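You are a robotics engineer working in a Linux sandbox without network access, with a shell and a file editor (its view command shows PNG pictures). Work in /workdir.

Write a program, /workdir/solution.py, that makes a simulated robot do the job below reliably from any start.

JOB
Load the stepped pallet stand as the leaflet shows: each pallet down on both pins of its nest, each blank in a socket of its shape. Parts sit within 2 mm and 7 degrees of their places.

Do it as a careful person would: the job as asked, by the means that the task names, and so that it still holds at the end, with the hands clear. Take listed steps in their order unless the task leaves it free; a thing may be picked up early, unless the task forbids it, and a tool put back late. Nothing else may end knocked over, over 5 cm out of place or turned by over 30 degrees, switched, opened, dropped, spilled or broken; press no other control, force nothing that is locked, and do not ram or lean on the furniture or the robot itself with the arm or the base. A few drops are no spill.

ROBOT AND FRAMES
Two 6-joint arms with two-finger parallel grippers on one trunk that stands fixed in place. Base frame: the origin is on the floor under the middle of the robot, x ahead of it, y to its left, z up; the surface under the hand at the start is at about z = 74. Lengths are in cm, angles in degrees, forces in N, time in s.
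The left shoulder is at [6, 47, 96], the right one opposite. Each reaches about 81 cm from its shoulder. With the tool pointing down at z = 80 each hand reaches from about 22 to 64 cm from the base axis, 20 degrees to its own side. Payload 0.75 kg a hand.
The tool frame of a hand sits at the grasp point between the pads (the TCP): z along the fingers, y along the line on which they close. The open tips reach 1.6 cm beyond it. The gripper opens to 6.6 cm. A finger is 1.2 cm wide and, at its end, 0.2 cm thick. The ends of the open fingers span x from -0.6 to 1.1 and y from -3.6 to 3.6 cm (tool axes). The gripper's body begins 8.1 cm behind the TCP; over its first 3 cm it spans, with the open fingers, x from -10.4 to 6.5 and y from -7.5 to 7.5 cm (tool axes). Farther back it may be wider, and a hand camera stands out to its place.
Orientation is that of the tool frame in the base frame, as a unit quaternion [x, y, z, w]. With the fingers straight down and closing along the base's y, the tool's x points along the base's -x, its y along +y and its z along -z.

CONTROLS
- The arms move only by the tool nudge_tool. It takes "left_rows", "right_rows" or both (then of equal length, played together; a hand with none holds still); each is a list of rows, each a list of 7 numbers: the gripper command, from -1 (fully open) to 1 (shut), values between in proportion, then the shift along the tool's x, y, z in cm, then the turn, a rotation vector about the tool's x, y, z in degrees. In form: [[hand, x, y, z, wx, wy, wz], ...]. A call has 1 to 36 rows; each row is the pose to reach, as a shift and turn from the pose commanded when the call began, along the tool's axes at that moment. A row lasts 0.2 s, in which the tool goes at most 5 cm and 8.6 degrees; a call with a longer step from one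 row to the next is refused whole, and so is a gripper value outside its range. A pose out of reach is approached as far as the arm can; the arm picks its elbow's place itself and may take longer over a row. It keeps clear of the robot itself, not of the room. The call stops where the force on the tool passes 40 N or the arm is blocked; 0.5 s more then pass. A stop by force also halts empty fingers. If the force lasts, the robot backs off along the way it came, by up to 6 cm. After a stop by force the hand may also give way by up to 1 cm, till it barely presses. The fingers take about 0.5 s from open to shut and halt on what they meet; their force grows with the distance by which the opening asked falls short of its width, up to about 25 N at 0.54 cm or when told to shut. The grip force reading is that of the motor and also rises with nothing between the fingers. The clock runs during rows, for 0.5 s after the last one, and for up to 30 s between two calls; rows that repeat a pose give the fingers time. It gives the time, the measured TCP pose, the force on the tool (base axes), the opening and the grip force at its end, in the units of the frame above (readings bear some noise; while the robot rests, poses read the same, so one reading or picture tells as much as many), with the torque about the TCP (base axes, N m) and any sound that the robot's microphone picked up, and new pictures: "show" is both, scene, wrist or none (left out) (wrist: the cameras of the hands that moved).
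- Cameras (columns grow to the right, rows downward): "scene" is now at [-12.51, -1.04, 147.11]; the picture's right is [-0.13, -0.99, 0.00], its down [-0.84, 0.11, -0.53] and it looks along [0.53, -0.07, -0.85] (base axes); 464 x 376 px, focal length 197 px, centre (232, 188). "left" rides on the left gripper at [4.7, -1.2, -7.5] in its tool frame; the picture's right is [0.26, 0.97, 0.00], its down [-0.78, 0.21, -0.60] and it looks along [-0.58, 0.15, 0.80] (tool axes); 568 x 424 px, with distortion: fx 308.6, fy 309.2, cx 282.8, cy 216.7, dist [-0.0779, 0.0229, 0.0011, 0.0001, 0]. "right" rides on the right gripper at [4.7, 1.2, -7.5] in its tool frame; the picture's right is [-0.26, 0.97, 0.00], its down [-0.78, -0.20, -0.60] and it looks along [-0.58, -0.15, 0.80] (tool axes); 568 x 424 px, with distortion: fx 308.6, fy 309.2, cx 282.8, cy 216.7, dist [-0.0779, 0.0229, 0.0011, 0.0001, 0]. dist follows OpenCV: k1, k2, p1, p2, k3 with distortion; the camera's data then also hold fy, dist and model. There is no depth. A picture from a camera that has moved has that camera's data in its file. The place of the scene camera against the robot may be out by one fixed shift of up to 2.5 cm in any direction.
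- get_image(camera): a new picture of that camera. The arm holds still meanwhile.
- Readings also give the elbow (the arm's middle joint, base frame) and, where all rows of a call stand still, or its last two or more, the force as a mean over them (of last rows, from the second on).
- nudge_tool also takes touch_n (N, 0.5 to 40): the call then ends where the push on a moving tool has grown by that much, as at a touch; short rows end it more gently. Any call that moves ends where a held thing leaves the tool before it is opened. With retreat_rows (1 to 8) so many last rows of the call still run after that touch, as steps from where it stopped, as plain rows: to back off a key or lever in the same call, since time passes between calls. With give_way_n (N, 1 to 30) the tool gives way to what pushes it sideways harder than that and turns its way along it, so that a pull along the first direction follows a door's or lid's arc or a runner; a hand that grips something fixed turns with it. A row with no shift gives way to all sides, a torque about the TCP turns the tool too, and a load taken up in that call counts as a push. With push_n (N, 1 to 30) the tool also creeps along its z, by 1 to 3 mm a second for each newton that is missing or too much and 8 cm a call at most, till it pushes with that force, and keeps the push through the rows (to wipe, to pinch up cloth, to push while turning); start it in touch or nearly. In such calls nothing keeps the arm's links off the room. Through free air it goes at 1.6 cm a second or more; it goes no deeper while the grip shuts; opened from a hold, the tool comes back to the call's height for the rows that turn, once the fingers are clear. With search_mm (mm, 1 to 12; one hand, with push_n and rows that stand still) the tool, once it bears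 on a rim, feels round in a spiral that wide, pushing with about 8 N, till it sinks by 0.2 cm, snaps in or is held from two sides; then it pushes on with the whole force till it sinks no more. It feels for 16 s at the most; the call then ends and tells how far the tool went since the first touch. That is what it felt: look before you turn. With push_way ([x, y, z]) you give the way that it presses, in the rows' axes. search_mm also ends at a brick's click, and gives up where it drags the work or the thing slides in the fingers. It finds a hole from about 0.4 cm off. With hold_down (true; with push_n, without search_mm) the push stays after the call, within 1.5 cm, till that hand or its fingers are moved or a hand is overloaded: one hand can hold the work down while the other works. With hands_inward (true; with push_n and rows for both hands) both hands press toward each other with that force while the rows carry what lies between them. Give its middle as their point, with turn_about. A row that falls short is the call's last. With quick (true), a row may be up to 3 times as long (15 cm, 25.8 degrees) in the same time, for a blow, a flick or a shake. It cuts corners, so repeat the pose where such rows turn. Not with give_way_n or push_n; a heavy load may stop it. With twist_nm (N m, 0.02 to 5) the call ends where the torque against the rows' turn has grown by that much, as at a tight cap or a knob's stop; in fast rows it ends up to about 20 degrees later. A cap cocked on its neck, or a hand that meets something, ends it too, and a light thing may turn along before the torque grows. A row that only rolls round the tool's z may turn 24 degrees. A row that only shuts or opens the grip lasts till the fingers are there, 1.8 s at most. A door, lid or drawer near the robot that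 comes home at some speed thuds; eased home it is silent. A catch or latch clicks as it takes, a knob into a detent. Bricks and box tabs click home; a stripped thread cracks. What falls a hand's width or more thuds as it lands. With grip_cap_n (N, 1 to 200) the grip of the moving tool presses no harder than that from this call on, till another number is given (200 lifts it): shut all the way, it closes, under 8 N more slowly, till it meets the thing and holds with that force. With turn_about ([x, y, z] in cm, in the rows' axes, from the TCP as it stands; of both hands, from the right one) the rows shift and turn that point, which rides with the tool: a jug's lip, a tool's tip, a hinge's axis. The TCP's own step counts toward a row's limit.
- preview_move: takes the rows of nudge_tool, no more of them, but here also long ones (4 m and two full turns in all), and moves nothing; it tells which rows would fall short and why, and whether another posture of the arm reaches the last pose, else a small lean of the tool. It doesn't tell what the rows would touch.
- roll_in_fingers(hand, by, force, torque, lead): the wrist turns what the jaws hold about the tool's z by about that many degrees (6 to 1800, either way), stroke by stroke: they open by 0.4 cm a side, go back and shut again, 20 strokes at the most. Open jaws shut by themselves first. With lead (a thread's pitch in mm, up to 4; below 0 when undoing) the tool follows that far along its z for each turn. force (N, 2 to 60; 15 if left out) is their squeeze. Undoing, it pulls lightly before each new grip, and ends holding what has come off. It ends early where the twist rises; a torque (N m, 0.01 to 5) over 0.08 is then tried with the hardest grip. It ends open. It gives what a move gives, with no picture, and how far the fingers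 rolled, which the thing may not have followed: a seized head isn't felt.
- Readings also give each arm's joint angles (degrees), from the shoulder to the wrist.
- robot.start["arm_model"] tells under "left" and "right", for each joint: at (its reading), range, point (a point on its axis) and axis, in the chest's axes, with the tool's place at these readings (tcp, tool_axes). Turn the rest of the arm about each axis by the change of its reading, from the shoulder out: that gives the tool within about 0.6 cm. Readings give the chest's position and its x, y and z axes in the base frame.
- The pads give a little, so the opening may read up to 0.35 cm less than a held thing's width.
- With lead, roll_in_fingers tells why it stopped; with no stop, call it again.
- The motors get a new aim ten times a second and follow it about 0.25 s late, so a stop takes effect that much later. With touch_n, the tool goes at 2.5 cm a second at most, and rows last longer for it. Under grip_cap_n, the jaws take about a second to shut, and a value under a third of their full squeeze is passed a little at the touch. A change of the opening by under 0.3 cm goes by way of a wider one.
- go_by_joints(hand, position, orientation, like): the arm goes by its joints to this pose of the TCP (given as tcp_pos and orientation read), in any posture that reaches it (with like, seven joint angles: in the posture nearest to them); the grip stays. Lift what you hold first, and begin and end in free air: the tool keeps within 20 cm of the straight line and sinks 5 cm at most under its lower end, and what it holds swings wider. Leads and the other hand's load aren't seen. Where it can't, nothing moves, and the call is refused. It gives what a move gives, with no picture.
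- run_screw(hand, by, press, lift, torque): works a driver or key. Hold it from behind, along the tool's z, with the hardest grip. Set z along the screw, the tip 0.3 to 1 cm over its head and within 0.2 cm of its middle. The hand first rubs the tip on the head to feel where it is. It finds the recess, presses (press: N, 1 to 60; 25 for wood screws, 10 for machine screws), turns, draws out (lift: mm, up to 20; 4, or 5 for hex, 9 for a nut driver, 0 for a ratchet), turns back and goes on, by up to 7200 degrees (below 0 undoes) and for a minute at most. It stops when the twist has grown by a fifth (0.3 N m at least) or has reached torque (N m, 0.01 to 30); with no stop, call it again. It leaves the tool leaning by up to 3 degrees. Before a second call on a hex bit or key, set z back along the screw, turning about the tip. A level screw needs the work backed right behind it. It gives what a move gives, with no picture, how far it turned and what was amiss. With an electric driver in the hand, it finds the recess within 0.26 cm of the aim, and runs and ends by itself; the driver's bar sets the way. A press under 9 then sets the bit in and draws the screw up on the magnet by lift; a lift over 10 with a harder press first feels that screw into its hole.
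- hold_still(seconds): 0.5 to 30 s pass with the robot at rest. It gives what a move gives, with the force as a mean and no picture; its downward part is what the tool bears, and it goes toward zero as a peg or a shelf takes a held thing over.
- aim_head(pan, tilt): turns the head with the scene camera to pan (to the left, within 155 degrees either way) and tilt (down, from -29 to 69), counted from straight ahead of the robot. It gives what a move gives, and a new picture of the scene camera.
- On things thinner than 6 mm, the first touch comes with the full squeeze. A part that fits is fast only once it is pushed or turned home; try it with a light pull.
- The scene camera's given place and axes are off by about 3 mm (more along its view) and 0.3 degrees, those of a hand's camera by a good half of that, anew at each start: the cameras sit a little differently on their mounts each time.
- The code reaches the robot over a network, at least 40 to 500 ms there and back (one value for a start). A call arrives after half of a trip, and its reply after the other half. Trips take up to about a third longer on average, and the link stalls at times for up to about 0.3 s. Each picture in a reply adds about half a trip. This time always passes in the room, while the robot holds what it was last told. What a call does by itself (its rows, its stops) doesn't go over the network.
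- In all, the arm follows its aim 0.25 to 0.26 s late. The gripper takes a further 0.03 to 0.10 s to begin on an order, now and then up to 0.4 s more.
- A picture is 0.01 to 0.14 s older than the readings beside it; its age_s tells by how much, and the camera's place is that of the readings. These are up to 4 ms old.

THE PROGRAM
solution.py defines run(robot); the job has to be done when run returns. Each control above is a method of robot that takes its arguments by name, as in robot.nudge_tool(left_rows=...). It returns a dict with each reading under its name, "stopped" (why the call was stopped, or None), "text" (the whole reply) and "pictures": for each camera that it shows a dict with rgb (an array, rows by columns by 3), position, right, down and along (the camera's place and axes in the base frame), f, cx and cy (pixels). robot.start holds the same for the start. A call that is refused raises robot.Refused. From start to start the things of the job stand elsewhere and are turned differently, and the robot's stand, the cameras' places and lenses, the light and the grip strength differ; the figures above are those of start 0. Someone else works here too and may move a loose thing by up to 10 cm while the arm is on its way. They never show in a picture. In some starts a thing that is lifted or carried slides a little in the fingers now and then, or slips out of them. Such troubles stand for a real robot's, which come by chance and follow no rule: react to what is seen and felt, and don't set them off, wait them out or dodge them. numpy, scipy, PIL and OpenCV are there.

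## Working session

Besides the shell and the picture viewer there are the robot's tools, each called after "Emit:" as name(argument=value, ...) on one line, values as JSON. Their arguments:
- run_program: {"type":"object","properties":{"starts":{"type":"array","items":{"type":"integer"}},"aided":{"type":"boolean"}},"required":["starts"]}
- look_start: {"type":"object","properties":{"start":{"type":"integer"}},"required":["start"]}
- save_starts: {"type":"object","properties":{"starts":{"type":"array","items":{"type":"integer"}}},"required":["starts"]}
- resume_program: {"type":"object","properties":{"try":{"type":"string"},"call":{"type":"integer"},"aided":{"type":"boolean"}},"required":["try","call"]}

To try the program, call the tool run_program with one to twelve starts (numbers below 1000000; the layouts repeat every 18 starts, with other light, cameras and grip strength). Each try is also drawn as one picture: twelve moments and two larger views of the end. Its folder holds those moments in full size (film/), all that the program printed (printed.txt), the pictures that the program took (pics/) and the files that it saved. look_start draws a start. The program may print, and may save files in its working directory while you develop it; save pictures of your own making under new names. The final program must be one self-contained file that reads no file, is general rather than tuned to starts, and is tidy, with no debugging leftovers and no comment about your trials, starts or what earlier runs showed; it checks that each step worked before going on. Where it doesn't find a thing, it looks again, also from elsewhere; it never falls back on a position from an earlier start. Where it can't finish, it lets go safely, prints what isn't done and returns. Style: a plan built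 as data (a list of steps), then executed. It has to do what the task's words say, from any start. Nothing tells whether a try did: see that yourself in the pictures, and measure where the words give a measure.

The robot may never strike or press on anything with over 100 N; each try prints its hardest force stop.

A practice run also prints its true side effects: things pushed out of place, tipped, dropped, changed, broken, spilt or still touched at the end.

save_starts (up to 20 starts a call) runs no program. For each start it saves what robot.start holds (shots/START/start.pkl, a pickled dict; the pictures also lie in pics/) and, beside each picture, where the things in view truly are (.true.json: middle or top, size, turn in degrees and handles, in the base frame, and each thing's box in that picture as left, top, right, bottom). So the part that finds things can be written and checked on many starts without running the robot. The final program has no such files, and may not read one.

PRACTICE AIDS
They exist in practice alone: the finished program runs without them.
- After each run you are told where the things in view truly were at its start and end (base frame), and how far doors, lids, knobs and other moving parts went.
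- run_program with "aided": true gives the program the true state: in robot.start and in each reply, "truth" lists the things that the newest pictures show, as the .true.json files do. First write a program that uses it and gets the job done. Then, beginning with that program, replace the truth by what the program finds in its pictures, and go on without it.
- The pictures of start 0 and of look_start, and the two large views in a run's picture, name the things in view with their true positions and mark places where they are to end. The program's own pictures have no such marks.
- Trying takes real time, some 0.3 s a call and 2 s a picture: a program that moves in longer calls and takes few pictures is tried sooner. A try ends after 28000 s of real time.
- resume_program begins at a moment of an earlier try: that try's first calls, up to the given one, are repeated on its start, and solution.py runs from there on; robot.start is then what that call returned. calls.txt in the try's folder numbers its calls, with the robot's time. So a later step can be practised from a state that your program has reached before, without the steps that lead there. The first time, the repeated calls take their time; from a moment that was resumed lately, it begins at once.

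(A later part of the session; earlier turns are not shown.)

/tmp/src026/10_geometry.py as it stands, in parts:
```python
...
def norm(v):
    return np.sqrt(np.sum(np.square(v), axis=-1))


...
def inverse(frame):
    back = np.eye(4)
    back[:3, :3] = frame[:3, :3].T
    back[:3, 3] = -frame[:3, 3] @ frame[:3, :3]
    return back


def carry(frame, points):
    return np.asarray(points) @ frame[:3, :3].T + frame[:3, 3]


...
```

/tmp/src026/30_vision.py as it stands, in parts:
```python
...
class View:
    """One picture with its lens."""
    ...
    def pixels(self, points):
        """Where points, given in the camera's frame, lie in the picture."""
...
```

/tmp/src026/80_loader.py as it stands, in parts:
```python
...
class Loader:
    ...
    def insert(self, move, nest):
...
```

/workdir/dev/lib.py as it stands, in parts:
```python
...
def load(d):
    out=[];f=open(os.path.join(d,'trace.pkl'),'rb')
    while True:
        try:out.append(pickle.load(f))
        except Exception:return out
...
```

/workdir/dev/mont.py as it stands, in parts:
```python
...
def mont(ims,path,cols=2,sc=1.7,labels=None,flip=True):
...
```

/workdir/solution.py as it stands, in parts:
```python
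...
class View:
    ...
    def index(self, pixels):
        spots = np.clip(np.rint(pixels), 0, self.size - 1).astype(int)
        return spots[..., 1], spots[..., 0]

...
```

View /tmp/m.png

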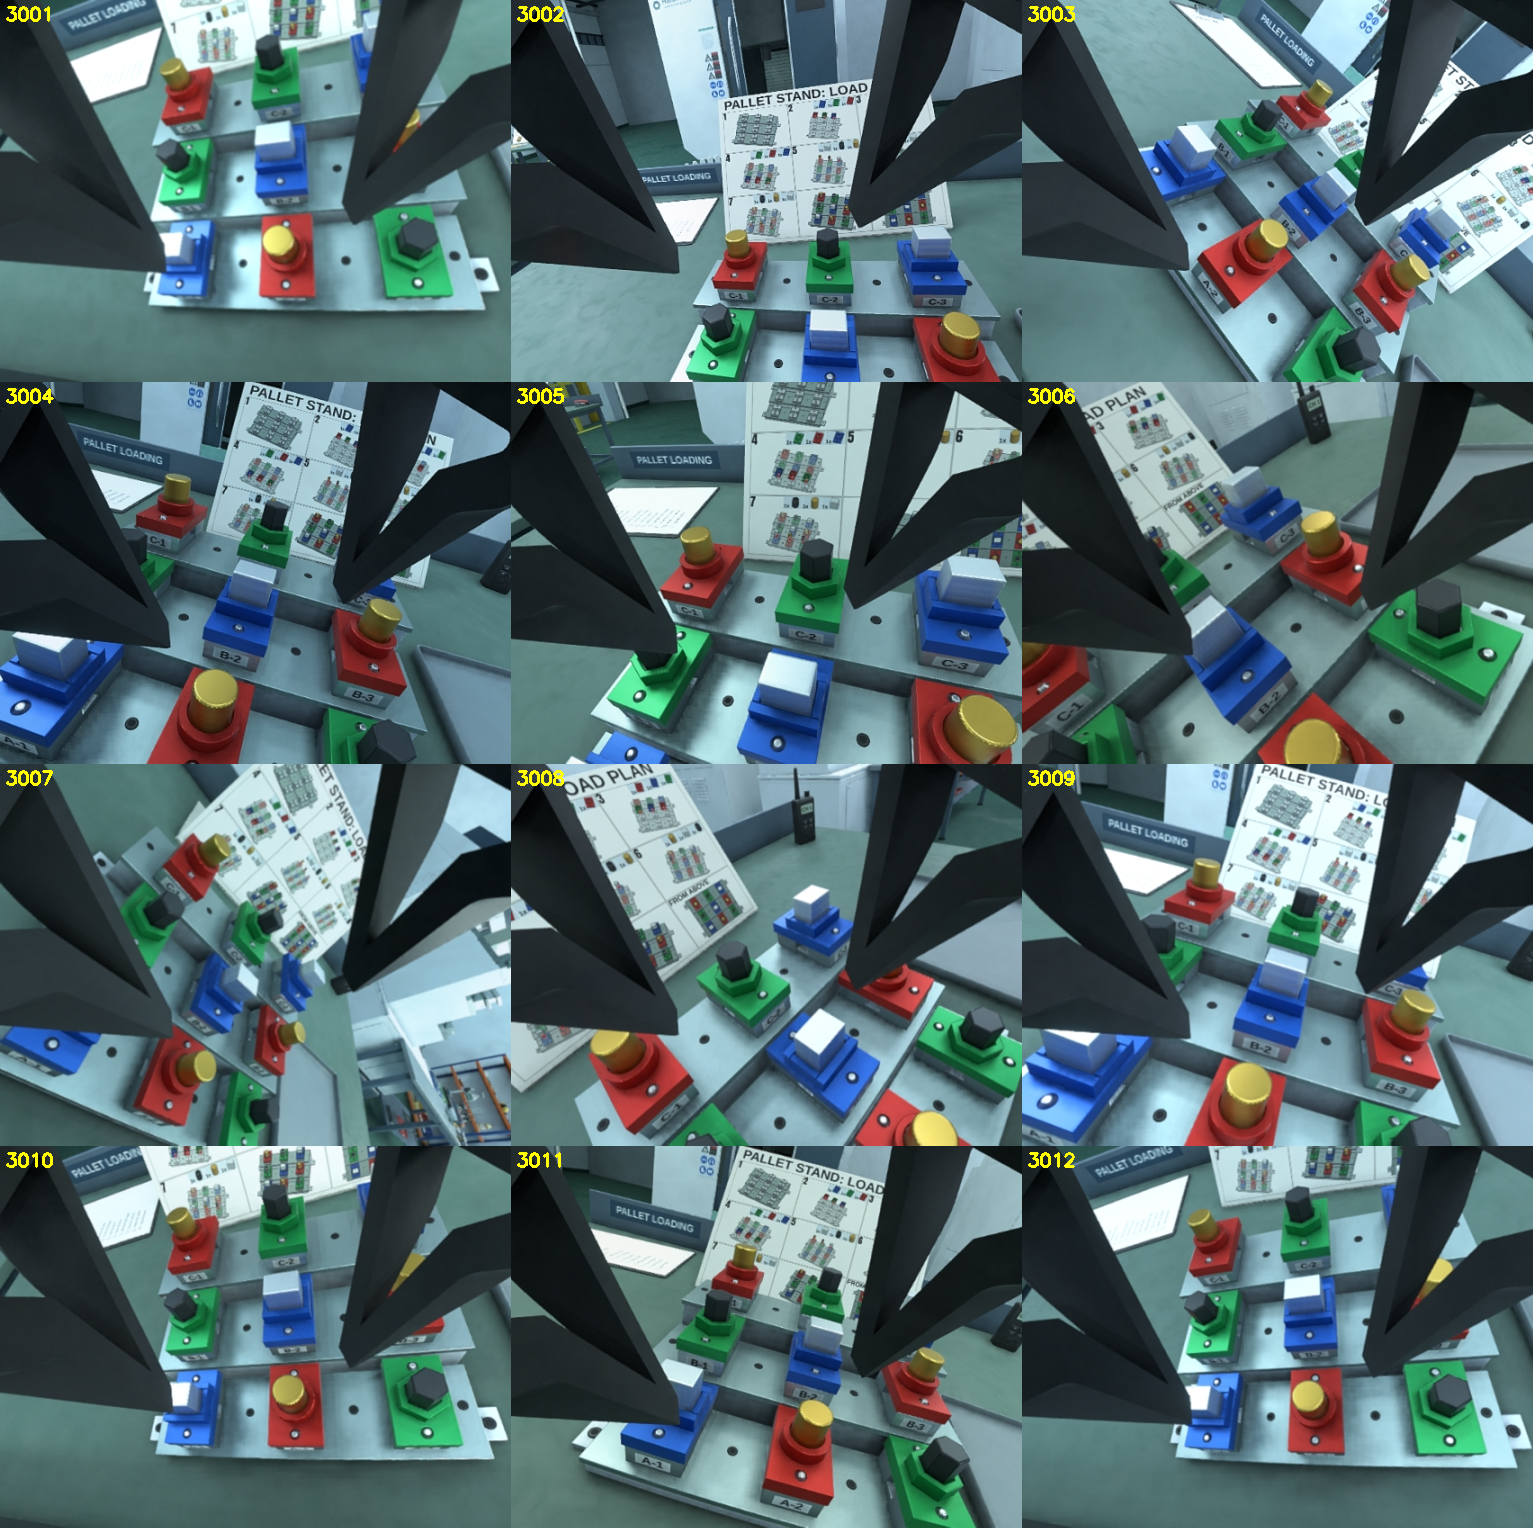

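Emit:
run_program(starts=[3013,3014,3015,3016,3017,3018])

```text
start 3013: the program ran to its end; ended at 935 s after 555 calls; force stops 0; side effects: none; picture: runs/027_start3013/film.png
truly, at the start (base frame, cm): blue pallet middle [22.4, 7.5, 75.2], turned -86.0 degrees; small aluminium block middle [26.6, -58.4, 76.1], turned -98.0 degrees; red pallet middle [24.0, -3.4, 75.2], turned -121.0 degrees; round brass blank middle [56.8, -35.8, 75.7], turned 8.0 degrees; green pallet middle [29.2, 18.4, 75.2], turned 40.0 degrees; hexagon steel blank middle [40.6, -56.3, 76.1], turned -64.0 degrees; green pallet middle [43.1, 26.8, 75.2], turned 97.0 degrees; hexagon steel blank middle [54.0, -54.2, 75.7], turned 95.0 degrees; blue pallet middle [33.9, 9.1, 75.2], turned -102.0 degrees; small aluminium block middle [31.3, -61.8, 76.1], turned 40.0 degrees; red pallet middle [36.2, -1.3, 75.2], turned -61.0 degrees; round brass blank middle [42.8, -46.3, 75.7], turned -152.0 degrees; red pallet middle [47.1, -0.9, 75.2], turned -103.0 degrees; round brass blank middle [39.9, -67.7, 76.1], turned -53.0 degrees; green pallet middle [57.3, -7.3, 75.2], turned 170.0 degrees; hexagon steel blank middle [44.7, -69.1, 76.1], turned 60.0 degrees
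truly, at the end (base frame, cm): blue pallet middle [45.7, -35.0, 84.8], turned 90.0 degrees; small aluminium block middle [29.4, -14.9, 80.5], turned -90.0 degrees; red pallet middle [37.5, -35.0, 81.8], turned 90.0 degrees; round brass blank middle [29.3, -24.9, 80.5], turned 41.0 degrees; green pallet middle [37.5, -15.0, 81.8], turned -90.0 degrees; hexagon steel blank middle [37.5, -14.9, 83.5], turned -30.0 degrees; green pallet middle [29.3, -35.0, 78.8], turned 90.0 degrees; hexagon steel blank middle [45.7, -25.0, 86.5], turned 90.0 degrees; blue pallet middle [37.5, -25.0, 81.8], turned 90.0 degrees; small aluminium block middle [45.7, -34.9, 86.5], turned 90.0 degrees; red pallet middle [45.7, -15.0, 84.8], turned -90.0 degrees; round brass blank middle [45.8, -14.9, 86.5], turned -149.0 degrees; red pallet middle [29.3, -25.0, 78.8], turned -90.0 degrees; round brass blank middle [37.5, -34.9, 83.5], turned -58.0 degrees; green pallet middle [45.7, -25.0, 84.8], turned 90.0 degrees; hexagon steel blank middle [29.3, -35.0, 80.5], turned 31.0 degrees
The stand is loaded.

start 3014: the program ran to its end; ended at 931 s after 510 calls; force stops 0; side effects: none; picture: runs/027_start3014/film.png
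truly, at the start (base frame, cm): blue pallet middle [30.7, -5.3, 75.2], turned -81.0 degrees; small aluminium block middle [57.9, -66.9, 75.7], turned -140.0 degrees; red pallet middle [28.5, -14.9, 75.2], turned -96.0 degrees; round brass blank middle [51.1, -65.3, 76.1], turned -134.0 degrees; green pallet middle [26.9, 2.9, 75.2], turned -113.0 degrees; hexagon steel blank middle [33.1, -68.7, 76.1], turned 115.0 degrees; green pallet middle [46.3, 13.3, 75.2], turned -176.0 degrees; hexagon steel blank middle [62.7, -37.6, 75.7], turned 65.0 degrees; blue pallet middle [46.7, -5.1, 75.2], turned -108.0 degrees; small aluminium block middle [31.2, -76.4, 76.1], turned 68.0 degrees; red pallet middle [38.4, -14.9, 75.2], turned -19.0 degrees; round brass blank middle [28.9, -67.5, 76.1], turned 145.0 degrees; red pallet middle [58.4, -13.4, 75.2], turned 52.0 degrees; round brass blank middle [42.1, -75.7, 76.1], turned -17.0 degrees; green pallet middle [55.9, 3.8, 75.2], turned 88.0 degrees; hexagon steel blank middle [47.3, -86.1, 75.7], turned -23.0 degrees
truly, at the end (base frame, cm): blue pallet middle [42.5, -35.0, 81.8], turned -90.0 degrees; small aluminium block middle [42.5, -35.0, 83.5], turned 90.0 degrees; red pallet middle [50.7, -25.0, 84.8], turned -90.0 degrees; round brass blank middle [42.6, -45.0, 83.5], turned -135.0 degrees; green pallet middle [50.7, -35.0, 84.8], turned 90.0 degrees; hexagon steel blank middle [50.6, -35.0, 86.5], turned 91.0 degrees; green pallet middle [42.5, -25.0, 81.8], turned 90.0 degrees; hexagon steel blank middle [42.5, -25.0, 83.5], turned 31.0 degrees; blue pallet middle [34.3, -25.0, 78.8], turned 90.0 degrees; small aluminium block middle [50.8, -45.0, 86.5], turned -90.0 degrees; red pallet middle [42.5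, -45.0, 81.8], turned -90.0 degrees; round brass blank middle [34.4, -35.0, 80.5], turned 162.0 degrees; red pallet middle [34.3, -35.0, 78.8], turned 90.0 degrees; round brass blank middle [50.7, -24.9, 86.5], turned -15.0 degrees; green pallet middle [34.3, -45.0, 78.8], turned -90.0 degrees; hexagon steel blank middle [34.3, -45.0, 80.5], turned -30.0 degrees
The stand is loaded.

start 3015: the program ran to its end; ended at 1043 s after 618 calls; force stops 0; side effects: none; picture: runs/027_start3015/film.png
truly, at the start (base frame, cm): blue pallet middle [30.4, 39.9, 75.2], turned 75.0 degrees; small aluminium block middle [33.3, -60.1, 76.1], turned -174.0 degrees; red pallet middle [22.8, 5.2, 75.2], turned -104.0 degrees; round brass blank middle [41.2, -58.4, 76.1], turned 178.0 degrees; green pallet middle [26.3, 29.4, 75.2], turned 72.0 degrees; green pallet middle [42.6, 23.4, 75.2], turned 55.0 degrees; hexagon steel blank middle [38.2, -34.3, 75.7], turned -170.0 degrees; blue pallet middle [26.6, 17.1, 75.2], turned 147.0 degrees; small aluminium block middle [41.2, -49.9, 76.1], turned -67.0 degrees; red pallet middle [37.6, 4.6, 75.2], turned -92.0 degrees; round brass blank middle [26.4, -36.5, 75.7], turned -69.0 degrees; red pallet middle [52.9, 25.6, 75.2], turned -79.0 degrees; round brass blank middle [54.2, -46.6, 75.7], turned -36.0 degrees; green pallet middle [50.8, 36.6, 75.2], turned -99.0 degrees; hexagon steel blank middle [52.1, -37.4, 75.7], turned -172.0 degrees; blue pallet middle [50.8, 11.0, 75.2], turned 112.0 degrees
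truly, at the end (base frame, cm): blue pallet middle [29.3, -5.0, 78.8], turned -90.0 degrees; small aluminium block middle [45.7, -25.0, 86.5], turned 90.0 degrees; red pallet middle [45.7, -5.0, 84.8], turned 90.0 degrees; round brass blank middle [37.5, -24.9, 83.5], turned -177.0 degrees; green pallet middle [37.5, -5.0, 81.8], turned -90.0 degrees; hexagon steel blank middle [37.5, -5.0, 83.5], turned 89.0 degrees; green pallet middle [29.3, -25.0, 78.8], turned -90.0 degrees; hexagon steel blank middle [29.4, -25.0, 80.5], turned 150.0 degrees; blue pallet middle [37.5, -15.0, 81.8], turned 90.0 degrees; small aluminium block middle [37.5, -15.0, 83.5], turned -91.0 degrees; red pallet middle [29.3, -15.0, 78.8], turned -90.0 degrees; round brass blank middle [29.3, -14.9, 80.5], turned -67.0 degrees; red pallet middle [37.5, -25.0, 81.8], turned -90.0 degrees; round brass blank middle [45.7, -5.0, 86.5], turned -37.0 degrees; green pallet middle [45.7, -15.0, 84.8], turned 90.0 degrees; hexagon steel blank middle [45.8, -15.0, 86.5], turned 150.0 degrees
The stand is loaded.

start 3016: the program ran to its end; ended at 1049 s after 551 calls; force stops 0; side effects: none; picture: runs/027_start3016/film.png
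truly, at the start (base frame, cm): blue pallet middle [26.8, 0.7, 75.2], turned -69.0 degrees; small aluminium block middle [48.1, -75.6, 75.7], turned 139.0 degrees; red pallet middle [21.8, -9.8, 75.2], turned -120.0 degrees; round brass blank middle [33.5, -77.7, 75.7], turned 35.0 degrees; green pallet middle [40.5, 13.0, 75.2], turned -10.0 degrees; hexagon steel blank middle [49.1, -50.1, 75.1], turned 23.0 degrees; green pallet middle [29.7, 12.7, 75.2], turned 95.0 degrees; hexagon steel blank middle [62.1, -63.7, 75.7], turned 68.0 degrees; blue pallet middle [43.5, 2.7, 75.2], turned 99.0 degrees; small aluminium block middle [50.7, -58.4, 75.7], turned -85.0 degrees; red pallet middle [44.1, -9.1, 75.2], turned -99.0 degrees; round brass blank middle [56.5, -70.8, 75.7], turned -99.0 degrees; red pallet middle [55.9, -9.6, 75.2], turned -53.0 degrees; round brass blank middle [59.3, -43.5, 75.7], turned -89.0 degrees; green pallet middle [50.7, 12.5, 75.2], turned -121.0 degrees; hexagon steel blank middle [25.4, -65.8, 76.1], turned -39.0 degrees
truly, at the end (base frame, cm): blue pallet middle [45.7, -40.0, 84.8], turned 90.0 degrees; small aluminium block middle [45.8, -40.0, 86.5], turned -90.0 degrees; red pallet middle [45.7, -20.0, 84.8], turned 90.0 degrees; round brass blank middle [45.7, -20.0, 86.5], turned 33.0 degrees; green pallet middle [45.7, -30.0, 84.8], turned 90.0 degrees; hexagon steel blank middle [37.5, -20.0, 83.5], turned 30.0 degrees; green pallet middle [37.5, -20.0, 81.8], turned 90.0 degrees; hexagon steel blank middle [29.2, -39.9, 80.5], turned 30.0 degrees; blue pallet middle [37.5, -30.0, 81.8], turned -90.0 degrees; small aluminium block middle [29.3, -20.1, 80.5], turned 90.0 degrees; red pallet middle [29.3, -30.0,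 78.8], turned -90.0 degrees; round brass blank middle [37.6, -40.0, 83.5], turned -76.0 degrees; red pallet middle [37.5, -40.0, 81.8], turned -90.0 degrees; round brass blank middle [29.4, -30.0, 80.5], turned -72.0 degrees; green pallet middle [29.3, -40.0, 78.8], turned 90.0 degrees; hexagon steel blank middle [45.7, -30.0, 86.5], turned -30.0 degrees
The stand is loaded.

start 3017: the program ran to its end; ended at 1064 s after 587 calls; force stops 0; side effects: none; picture: runs/027_start3017/film.png
truly, at the start (base frame, cm): blue pallet middle [52.0, -4.8, 75.2], turned -64.0 degrees; small aluminium block middle [62.8, -56.9, 75.7], turned 104.0 degrees; red pallet middle [36.7, -9.4, 75.2], turned -62.0 degrees; round brass blank middle [46.9, -46.9, 75.7], turned -145.0 degrees; green pallet middle [46.6, 13.1, 75.2], turned 97.0 degrees; hexagon steel blank middle [35.3, -60.1, 76.1], turned 23.0 degrees; green pallet middle [61.5, 17.8, 75.2], turned 121.0 degrees; hexagon steel blank middle [67.4, -51.8, 75.7], turned -59.0 degrees; blue pallet middle [45.7, 3.8, 75.2], turned -92.0 degrees; small aluminium block middle [56.3, -69.8, 76.1], turned 42.0 degrees; red pallet middle [63.5, -4.0, 75.2], turned 65.0 degrees; round brass blank middle [53.3, -80.0, 75.7], turned -93.0 degrees; red pallet middle [67.6, -39.0, 75.2], turned 76.0 degrees; round brass blank middle [30.5, -39.6, 75.7], turned -82.0 degrees; green pallet middle [61.6, 6.3, 75.2], turned 7.0 degrees; blue pallet middle [36.1, 9.8, 75.2], turned 167.0 degrees
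truly, at the end (base frame, cm): blue pallet middle [47.5, -30.0, 81.8], turned -90.0 degrees; small aluminium block middle [47.5, -30.0, 83.5], turned 90.0 degrees; red pallet middle [47.5, -40.0, 81.8], turned -90.0 degrees; round brass blank middle [39.3, -30.0, 80.5], turned -145.0 degrees; green pallet middle [55.7, -30.0, 84.8], turned -90.0 degrees; hexagon steel blank middle [55.7, -30.0, 86.5], turned 30.0 degrees; green pallet middle [47.5, -20.0, 81.8], turned 90.0 degrees; hexagon steel blank middle [47.5, -20.0, 83.5], turned -90.0 degrees; blue pallet middle [39.3, -20.0, 78.8], turned -90.0 degrees; small aluminium block middle [39.4, -20.0, 80.5], turned -90.0 degrees; red pallet middle [39.3, -30.0, 78.8], turned -90.0 degrees; round brass blank middle [47.5, -40.0, 83.5], turned -93.0 degrees; red pallet middle [55.7, -20.0, 84.8], turned -90.0 degrees; round brass blank middle [55.7, -20.0, 86.5], turned -84.0 degrees; green pallet middle [39.3, -40.0, 78.8], turned -90.0 degrees; hexagon steel blank middle [39.3, -40.0, 80.5], turned -90.0 degrees
The stand is loaded.

start 3018: the program ran to its end; ended at 979 s after 560 calls; force stops 0; side effects: none; picture: runs/027_start3018/film.png
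truly, at the start (base frame, cm): blue pallet middle [40.1, 24.1, 75.2], turned -153.0 degrees; small aluminium block middle [31.6, -71.1, 76.1], turned 2.0 degrees; red pallet middle [53.2, -5.4, 75.2], turned 86.0 degrees; round brass blank middle [59.4, -37.8, 75.7], turned -158.0 degrees; green pallet middle [31.1, 3.9, 75.2], turned -164.0 degrees; hexagon steel blank middle [31.1, -61.8, 76.1], turned 62.0 degrees; green pallet middle [40.2, 3.6, 75.2], turned -131.0 degrees; hexagon steel blank middle [35.7, -67.4, 76.1], turned 8.0 degrees; blue pallet middle [21.9, -2.3, 75.2], turned -149.0 degrees; small aluminium block middle [55.0, -50.8, 75.7], turned 27.0 degrees; red pallet middle [38.8, -8.9, 75.2], turned -134.0 degrees; round brass blank middle [42.5, -51.4, 76.1], turned -69.0 degrees; red pallet middle [57.8, -17.7, 75.2], turned 12.0 degrees; round brass blank middle [61.2, -52.7, 75.7], turned -112.0 degrees; green pallet middle [56.2, 13.9, 75.2], turned 176.0 degrees; hexagon steel blank middle [34.0, -79.8, 75.7], turned 124.0 degrees
truly, at the end (base frame, cm): blue pallet middle [37.5, -30.0, 81.8], turned 90.0 degrees; small aluminium block middle [29.4, -20.0, 80.5], turned -90.0 degrees; red pallet middle [37.5, -40.0, 81.8], turned -90.0 degrees; round brass blank middle [45.7, -20.0, 86.5], turned -155.0 degrees; green pallet middle [45.7, -30.0, 84.8], turned -90.0 degrees; hexagon steel blank middle [29.3, -40.0, 80.5], turned 31.0 degrees; green pallet middle [29.3, -40.0, 78.8], turned 90.0 degrees; hexagon steel blank middle [37.5, -19.9, 83.5], turned 30.0 degrees; blue pallet middle [45.7, -40.0, 84.8], turned 90.0 degrees; small aluminium block middle [37.5, -30.0, 83.5], turned -90.0 degrees; red pallet middle [45.7,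 -20.0, 84.8], turned 90.0 degrees; round brass blank middle [29.3, -30.0, 80.5], turned -67.0 degrees; red pallet middle [29.3, -30.0, 78.8], turned 90.0 degrees; round brass blank middle [37.5, -40.0, 83.5], turned -110.0 degrees; green pallet middle [37.5, -20.0, 81.8], turned 90.0 degrees; hexagon steel blank middle [45.7, -30.0, 86.5], turned 91.0 degrees
The stand is loaded.
```

```bash
cd /workdir; sed -n 75,135p src/40_arm.py; cat runs/026_start3001/pics/551_right.json; cat dev/lib.py | head -40; cat /tmp/mm.py; grep -n "def find_stand" -A22 src/35_find.py
```

```text
    """A hand's camera: where it sits on the tool, and what the fingers hide from it."""

    def __init__(self, view, tool, opening):
        self.lens = view
        self.listed = inverse(tool) @ view.read
        fit = view.fit(finger_outlines(opening), inverse(self.listed), [0.3] * 3 + [0.01] * 3, (24, 12, 6, 3))
        self.mount = inverse(fit.pose) if fit.share > 0.5 else self.listed
        self.share = fit.share  # DEV
        columns, rows = (np.arange(1.5, size, 4) for size in view.size)
        self.grid = (len(rows), len(columns))
        self.sights = carry(self.mount, 30 * view.rays(np.stack(np.meshgrid(columns, rows), axis=-1)))
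        self.masks = {}
        fingers = view.rgb[~widened(self.free(opening), 10)] + 0.5
        self.white = np.median(fingers / fingers.mean(axis=1, keepdims=True), axis=0)

    def free(self, opening):
        """Which pixels the fingers leave free."""
        opening = round(opening * 20) / 20
        if opening not in self.masks:
            hidden = fingers_shape(opening).hides(self.sights, self.mount[:3, 3], 0.03)
            hidden = cv2.resize(hidden.reshape(self.grid).astype(np.float32), tuple(self.lens.size))
            self.masks[opening] = blurred(hidden, 2) < 0.15
        return self.masks[opening]

    def sees(self, points, opening, border=8):
        """Which points, given in the tool's frame, come into the picture."""
        seen = carry(inverse(self.mount), points)
        self.lens.free = self.free(opening)
        return (seen[..., 2] > 3) & self.lens.shows(self.lens.pixels(seen), border)


class Calibration:
    """The stand's place and the errors of both arms' readings, from sights of the stand."""

    ARM = {"left": slice(4, 16), "right": slice(16, 28)}
    DOUBT = np.r_[50, 50, 0.5, 50, np.tile(np.r_[1.2, 0.8, 0.8, 3.5, 2, 2.5, [0.04] * 3, [0.2] * 3], 2)]
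    NOISE = np.diag(np.square([0.04] * 3 + [0.08] * 3))

    def __init__(self, bench):
        self.prior = np.r_[40, 0, bench, np.zeros(25)]
        self.values = self.prior.copy()
        self.sights = {side: [] for side in self.ARM}

    @property
    def stand(self):
        return pose(self.values[:3], self.values[3] * Z)

    def offsets(self, arm):
        return self.values[self.ARM[arm.side]][:6]

    def mount(self, arm):
        shift, turn = self.values[self.ARM[arm.side]][6:].reshape(2, 3)
        return pose(TIP + shift, turn) @ pose(-TIP) @ arm.eye.mount

    def add(self, arm, fit):
        sights = self.sights[arm.side]
        sights.append((arm, arm.joints, fit))
        if len(sights) > 14:
            postures = np.array([joints for _, joints, _ in sights])
            apart = norm(postures[:, None] - postures) + np.tril(np.full((len(sights),) * 2, np.inf))
            del sights[apart.min(axis=1).argmin()]
{"position": [31.36, -31.93, 101.02], "right": [0.6114, 0.7672, 0.1941], "down": [0.6589, -0.6294, 0.4121], "along": [0.4383, -0.1241, -0.8902], "f": 308.6, "cx": 282.8, "cy": 216.7, "fy": 309.2, "dist": [-0.0779, 0.0229, 0.0011, 0.0001, 0], "model": "radial", "age_s": 0.116}import glob,pickle,sys,os,json
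sys.path.insert(0,'/workdir/dev')
from mont import mont,scat
for _f in sorted(glob.glob('/workdir/src/*.py')):
    exec(compile(open(_f).read(),_f,'exec'))
np.set_printoptions(precision=2,suppress=True,linewidth=170)
def overlay(view,items,sc=3,box=None):
    im=cv2.resize(view.rgb,None,fx=sc,fy=sc,interpolation=cv2.INTER_CUBIC)
    for k,(shape,fr) in enumerate(items):
        _,px,n=view.outline(shape,fr,[o for j,o in enumerate(items) if j!=k])
        for p in px: cv2.circle(im,tuple(np.rint(((p+.5)*sc-.5)*16).astype(int)),14,[(255,255,0),(255,0,255),(0,255,255)][k%3],-1,cv2.LINE_AA,4)
    if box is not None:
        x0,y0,x1,y1=[max(0,int(v*sc)) for v in box];im=im[y0:y1,x0:x1]
    return im
def parfit(build,par,obs,iters=4,fixed=()):
    """obs: list of [view,frame]"""
    names=[k for k in par if k not in fixed]
    for it in range(iters):
        sh=build(**par);pert=[build(**{**par,k:par[k]+1e-4}) for k in names]
        n=len(names);H=np.zeros((n+6*len(obs),)*2);b=np.zeros(len(H))
        for i,o in enumerate(obs):
            v=o[0];f=v.fit(sh,o[1],[2]*3+[10]*3,(4,2) if it==0 else (2,));o[1]=fr=f.pose
            P,px,nr=v.outline(sh,fr);keep=v.kept;off,w=v.crossings(px,nr,3);eye=inverse(fr)[:3,3]
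            bl=1.5 if it<iters-3 else 0.7
            be=w*np.exp(-.5*(off/bl)**2);be*=w/(be.sum(1,keepdims=True)+.15)
            J=np.zeros((len(P),len(H)))
            for j,s in enumerate(pert):
                Q=s.edges(eye)[0]
                if len(Q)==len(sh.edges(eye)[0]): J[:,j]=((v.pixels(carry(fr,Q[keep]))-px)*nr).sum(1)*1e4
            for j in range(6):
                d=np.eye(6)[j]*1e-4;J[:,n+6*i+j]=((v.pixels(carry(fr@pose(d[:3],d[3:]),P))-px)*nr).sum(1)*1e4
            H+=J.T@(J*be.sum(1)[:,None]);b+=J.T@(be*off).sum(1)
        H+=np.eye(len(H))*np.r_[np.full(n,30),np.full(len(H)-n,.01)]
        x=np.linalg.solve(H,b)
        for j,k in enumerate(names): par[k]=float(par[k]+x[j])
        for i,o in enumerate(obs): o[1]=o[1]@pose(x[n+6*i:n+6*i+3],x[n+6*i+3:n+6*i+6])
    sd=np.sqrt(np.diag(np.linalg.inv(H)))*.5
    print(' '.join('%s=%.3f(%.3f)'%(k,par[k],sd[j]) for j,k in enumerate(names)))
    return par
exec(open('/workdir/dev/tracer.py').read())
import sys;sys.path.insert(0,'/workdir/dev')
import glob,os,cv2,numpy as np
from mont import mont
d,a,b,st=sys.argv[1],int(sys.argv[2]),int(sys.argv[3]),int(sys.argv[4])
calls=[l.split() for l in open(f'runs/{d}/calls.txt')]
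ims=[int(c[0]) for c in calls if c[-1]=='get_image']
fs=sorted(glob.glob(f'runs/{d}/pics/*.png'),key=lambda f:int(os.path.basename(f).split('_')[0]))
fs=fs[len(fs)-len(ims):]
sel=[(n,f) for n,f in zip(ims,fs) if a<=n<=b][::st]
print(len(fs),len(ims),len(sel))
mont([np.ascontiguousarray(cv2.imread(f)[...,::-1]) for n,f in sel],'/tmp/m.png',int(sys.argv[5]),float(sys.argv[6]),[f'{n} '+os.path.basename(f)[:-4] for n,f in sel])
29:def find_stand(view, camera, bench):
30-    """The stand's pose in the camera's frame, from the pattern of its screw heads."""
31-    heads = screw_heads(view)
32-    if len(heads) < 5:
33-        return None
34-    guesses = {}
35-    for first, second in ((k, k + 1) for k in range(12) if k % 4 < 3):
36-        spots = on_level(view, camera, heads, bench + SCREWS[first, 2])
37-        links = spots[:, None] - spots[None]
38-        length = SCREWS[first, 1] - SCREWS[second, 1]
39-        for a, b in np.argwhere((abs(norm(links) - length) < 1.2) & (links[..., 1] > 0.5 * length)):
40-            yaw = np.degrees(np.arctan2(-links[a, b, 0], links[a, b, 1]))
41-            frame = (inverse(camera) @ pose((spots[a] + spots[b]) / 2, yaw * Z)
42-                     @ pose(-(SCREWS[first] + SCREWS[second]) / 2))
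43-            misses = norm(view.pixels(carry(frame, SCREWS))[:, None] - heads)
44-            pairs = tuple((k, misses[k].argmin()) for k in range(12) if misses[k].min() < 9)
45-            if len(pairs) >= 5:
46-                guesses[pairs] = frame
47-    fits = []
48-    for pairs in sorted(guesses, key=len, reverse=True)[:5]:
49-        screws, matches = np.array(pairs).T
50-
51-        def misfit(step, frame=guesses[pairs], screws=screws, matches=matches):
```

```bash
cd /workdir; export OMP_NUM_THREADS=1; cat > dev/ends2.py <<'E'
from lib import *
U={3001:(37.5,-30,1),3002:(47.5,-15,1),3003:(50.7,-25,2),3004:(45.7,-40,2),3005:(39.3,-20,0),3006:(42.5,-35,1),3007:(45.7,-50,2),3008:(45.7,-25,2),3009:(29.3,-20,0),3010:(37.5,-30,1),3011:(34.3,-25,0),3012:(37.5,-30,1),3013:(37.5,-25,1),3014:(34.3,-25,0),3015:(29.3,-5,0),3016:(37.5,-30,1),3017:(55.7,-40,2),3018:(45.7,-40,2)}
ims=[];lab=[]
for s,(x,y,r) in U.items():
    d=glob.glob(f'runs/02[67]_start{s}/')[0];best=(-9,)
    fs=sorted(glob.glob(d+'pics/*t.png'),key=lambda f:int(os.path.basename(f).split('_')[0]))
    for age,f in enumerate(fs[::-1][:(3,12,25)[r]]):
        rgb=cv2.imread(f)[...,::-1];v=View({**json.load(open(f[:-3]+'json')),'rgb':rgb})
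        q=carry(inverse(v.read),np.array([x,y,80.2+3*r]));px=v.pixels(q)
        if q[2]<3: continue
        rr=6*309/q[2];im=cv2.warpAffine(np.ascontiguousarray(rgb),np.c_[np.eye(2)*105/rr,105-px*105/rr],(210,210),flags=cv2.INTER_CUBIC)
        c=im[35:175,35:175].astype(int);blue=((c[...,2]-c[...,0])>60).mean()
        sc=min(blue,.25)*3+(c.max(2)>70).mean()-.004*age-.004*q[2]
        if sc>best[0]: best=sc,im,age
    ims.append(best[1]);lab.append(f"{s} {('A-1','B-2','C-3')[r]} -{best[2]}")
mont(ims,'/tmp/m.png',6,1,lab)
E
python3 dev/ends2.py
cat > dev/slips.py <<'E'
# finds, from the pictures of clean tries, lifts after which the next picture shows the fingers empty
from lib import *
ims=[];lab=[]
for d in sorted(glob.glob('runs/02[67]_start*/')):
    calls=[l.split() for l in open(d+'calls.txt')];ns=[int(c[0]) for c in calls if c[-1]=='get_image']
    fs=sorted(glob.glob(d+'pics/*.png'),key=lambda f:int(os.path.basename(f).split('_')[0]))[-len(ns):]
    P=np.array([json.load(open(f[:-3]+'json'))['position'] for f in fs]);side=[f[-9:-4] for f in fs]
    G=[cv2.resize(cv2.imread(f),(142,106),interpolation=cv2.INTER_AREA) for f in fs]
    dark=[(g.max(2)<np.percentile(g.max(2)[:, :25] if 0 else g.max(2),18)+22) for g in G]
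    lifts=[i for i in range(2,len(fs)-1) if side[i]==side[i-1]==side[i-2] and ns[i]-ns[i-1]>=4 and norm(P[i]-P[i-1])<3 and norm(P[i-1]-P[i-2])<7 and P[i-2,2]>P[i-1,2]+1.2]
    out=[]
    for i in lifts:
        j=i+1
        while j<len(fs)-1 and side[j+1]==side[j] and norm(P[j+1]-P[j])<5: j+=1
        if j-i<4: out.append((ns[i],j-i));ims+=[cv2.resize(cv2.imread(fs[k])[...,::-1],(142,106),interpolation=cv2.INTER_AREA) for k in(i,i+1)];lab+=[d[-3:-1]+':'+str(ns[i]),'']
    print(d,len(lifts),out)
pickle.dump((ims,lab),open('/tmp/sl.pkl','wb'));mont(ims,'/tmp/m2.png',10,1,lab)
E
python3 dev/slips.py
```

```text
runs/026_start3001/ 20 [(167, 2), (213, 2)]
runs/026_start3002/ 26 [(48, 2), (64, 2), (109, 2), (173, 2), (215, 2), (283, 2), (320, 2), (539, 1)]
runs/026_start3003/ 22 [(49, 2), (179, 2), (216, 2), (290, 2)]
runs/026_start3004/ 22 [(195, 2), (234, 2), (279, 2), (409, 1)]
runs/026_start3005/ 23 [(136, 2), (174, 2), (211, 2), (248, 2)]
runs/026_start3006/ 20 [(165, 2), (203, 2)]
runs/026_start3007/ 20 [(254, 2)]
runs/026_start3008/ 25 [(44, 2), (59, 2), (105, 1), (118, 2), (218, 2), (283, 2), (469, 2)]
runs/026_start3009/ 21 [(196, 2), (254, 2), (439, 3)]
runs/026_start3010/ 21 [(159, 2), (204, 2), (242, 2), (302, 2)]
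runs/026_start3011/ 20 [(44, 2), (207, 2)]
runs/026_start3012/ 24 [(160, 2), (196, 2), (271, 2), (442, 2), (458, 2)]
runs/027_start3013/ 23 [(44, 2), (159, 2), (196, 2), (240, 2), (296, 2)]
runs/027_start3014/ 21 [(45, 2), (178, 2), (214, 2)]
runs/027_start3015/ 24 [(53, 2), (69, 2), (114, 2), (183, 2), (229, 2), (312, 2)]
runs/027_start3016/ 22 [(197, 2), (213, 1), (384, 3), (436, 2)]
runs/027_start3017/ 24 [(44, 2), (70, 2), (116, 2), (220, 2), (257, 2), (302, 2)]
runs/027_start3018/ 22 [(143, 2), (179, 2), (260, 2)]
```

View /tmp/m.png

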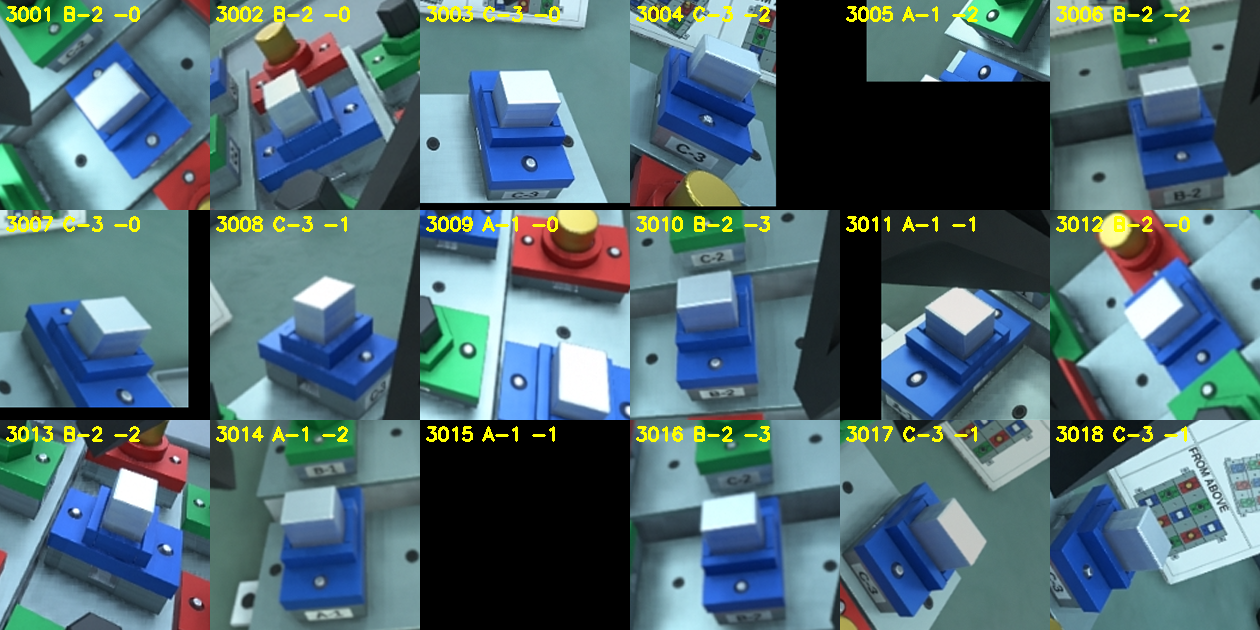

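```bash
cd /workdir; export OMP_NUM_THREADS=1; python3 - <<'E'
import sys;sys.path.insert(0,'dev')
from lib import *
ims=[];lab=[]
for s in(3005,3015):
    d=glob.glob(f'runs/02[67]_start{s}/')[0]
    fs=sorted(glob.glob(d+'pics/*t.png'),key=lambda f:int(os.path.basename(f).split('_')[0]))
    for k in(-6,-5,-4): ims.append(np.ascontiguousarray(cv2.imread(fs[k])[...,::-1]));lab.append(f'{s} {k}')
mont(ims,'/tmp/m.png',3,.75,lab)
E
```

```text
(no output)
```

View /tmp/m.png

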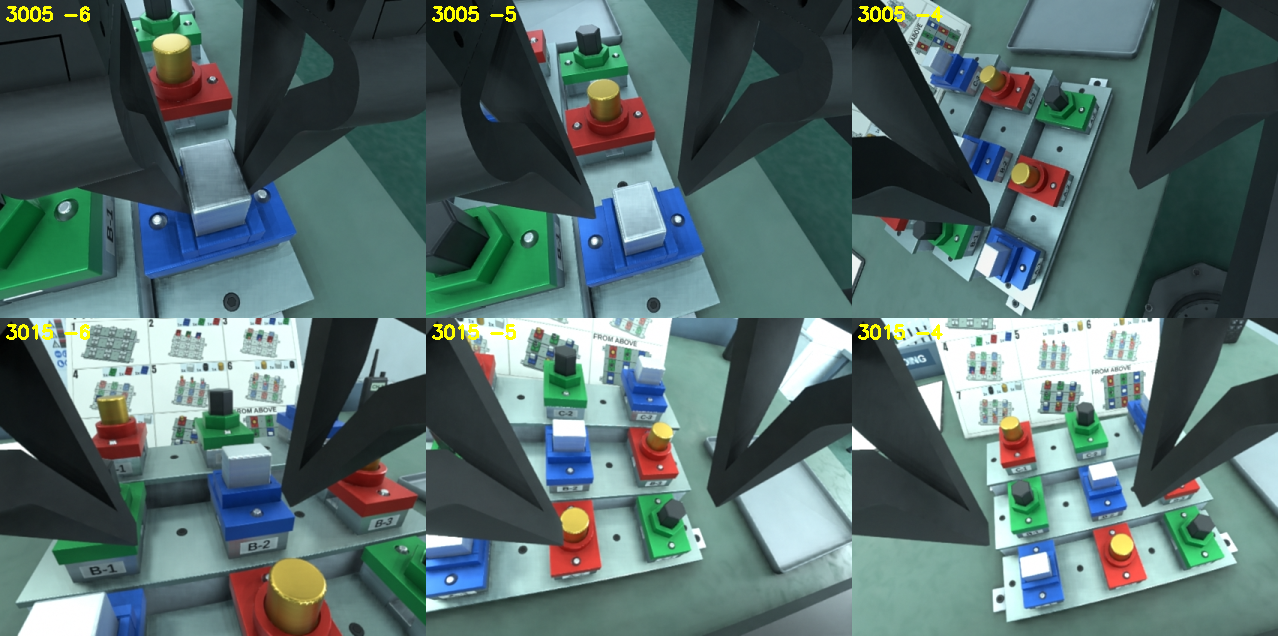

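View /tmp/m2.png

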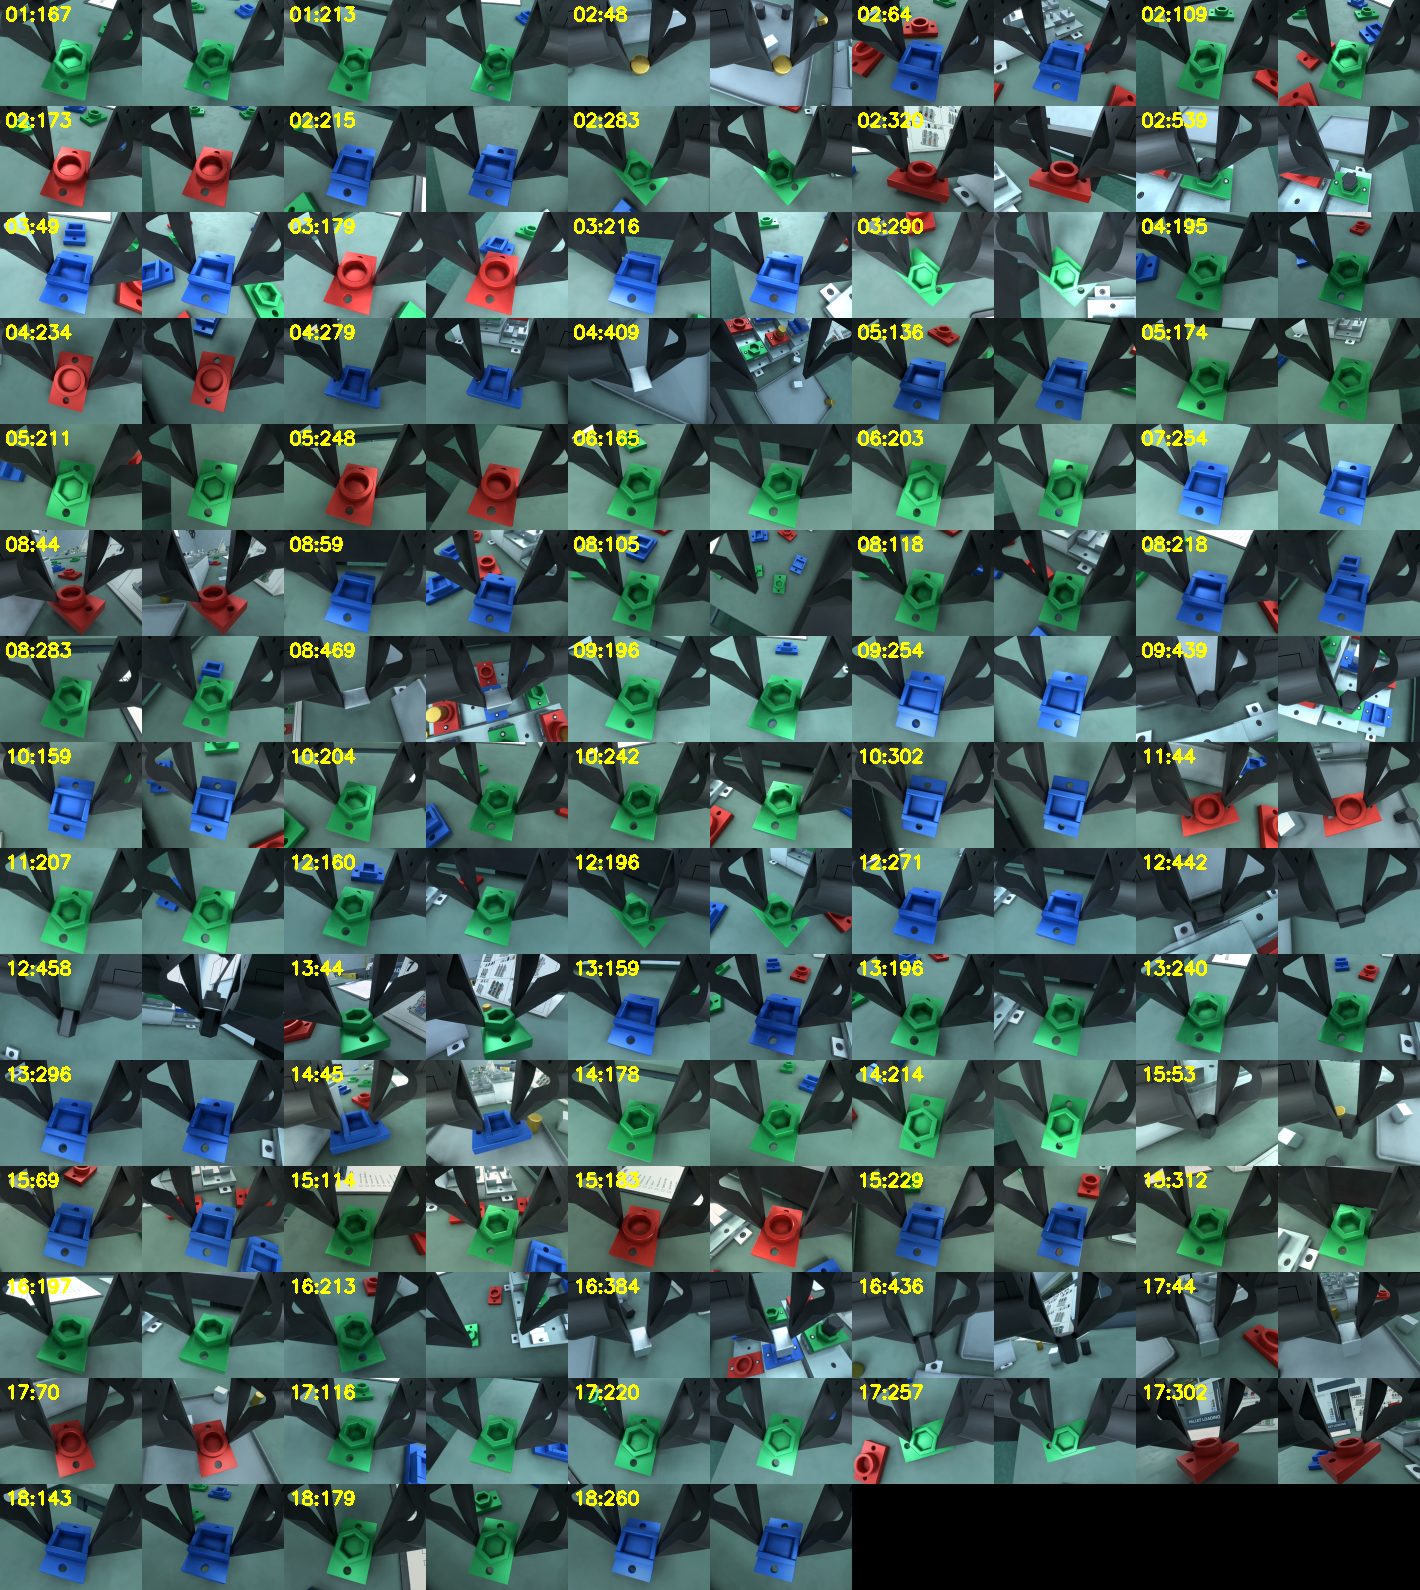

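```bash
cd /workdir; export OMP_NUM_THREADS=1; python3 - <<'E'
import sys;sys.path.insert(0,'dev')
from lib import *
ims=[];lab=[]
for s,n0 in((3008,469),(3009,439),(3016,384)):
    d=glob.glob(f'runs/02[67]_start{s}/')[0]
    ns=[int(l.split()[0]) for l in open(d+'calls.txt') if 'get_image' in l]
    fs=sorted(glob.glob(d+'pics/*.png'),key=lambda f:int(os.path.basename(f).split('_')[0]))[-len(ns):];i=ns.index(n0)
    for k in range(i+1,i+7): ims.append(np.ascontiguousarray(cv2.imread(fs[k])[...,::-1]));lab.append(f'{s} {ns[k]}')
mont(ims,'/tmp/m.png',6,.45,lab)
E
cmp solution.py runs/027_start3018/solution.py && cmp solution.py runs/026_start3001/solution.py && echo "same file as tested"; head -16 solution.py; grep -n -i "start [0-9]\|trial\|practice\|truth\|debug\|pickle\|imwrite" solution.py
```

```text
same file as tested
"""Loads the stepped pallet stand as its leaflet shows.

Lengths are in cm; a pose is a 4 x 4 matrix.  The arms' readings only bring a
hand near its work.  The last millimetres are steered by fitting models of the
held part and of its seat to one and the same picture of the hand's camera.
"""
import contextlib
import itertools
from collections import namedtuple

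import cv2
import numpy as np
from scipy.optimize import least_squares
from scipy.spatial import ConvexHull, KDTree
from scipy.spatial.transform import Rotation
```

View /tmp/m.png

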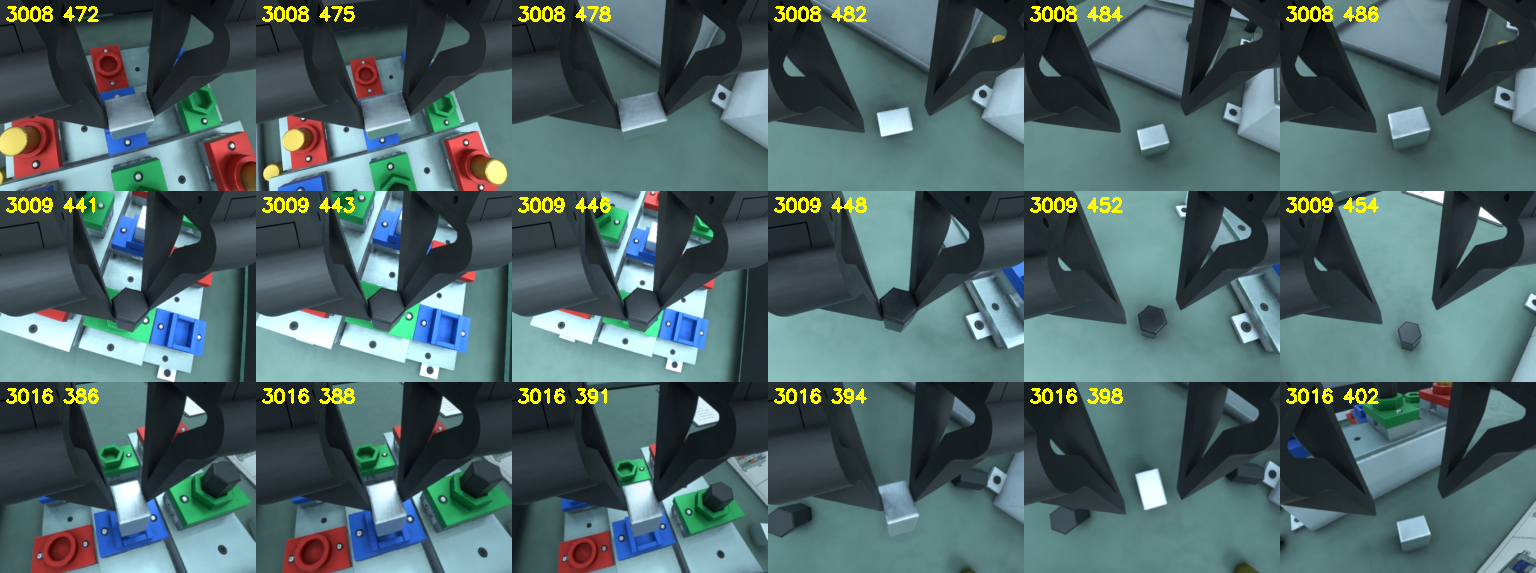

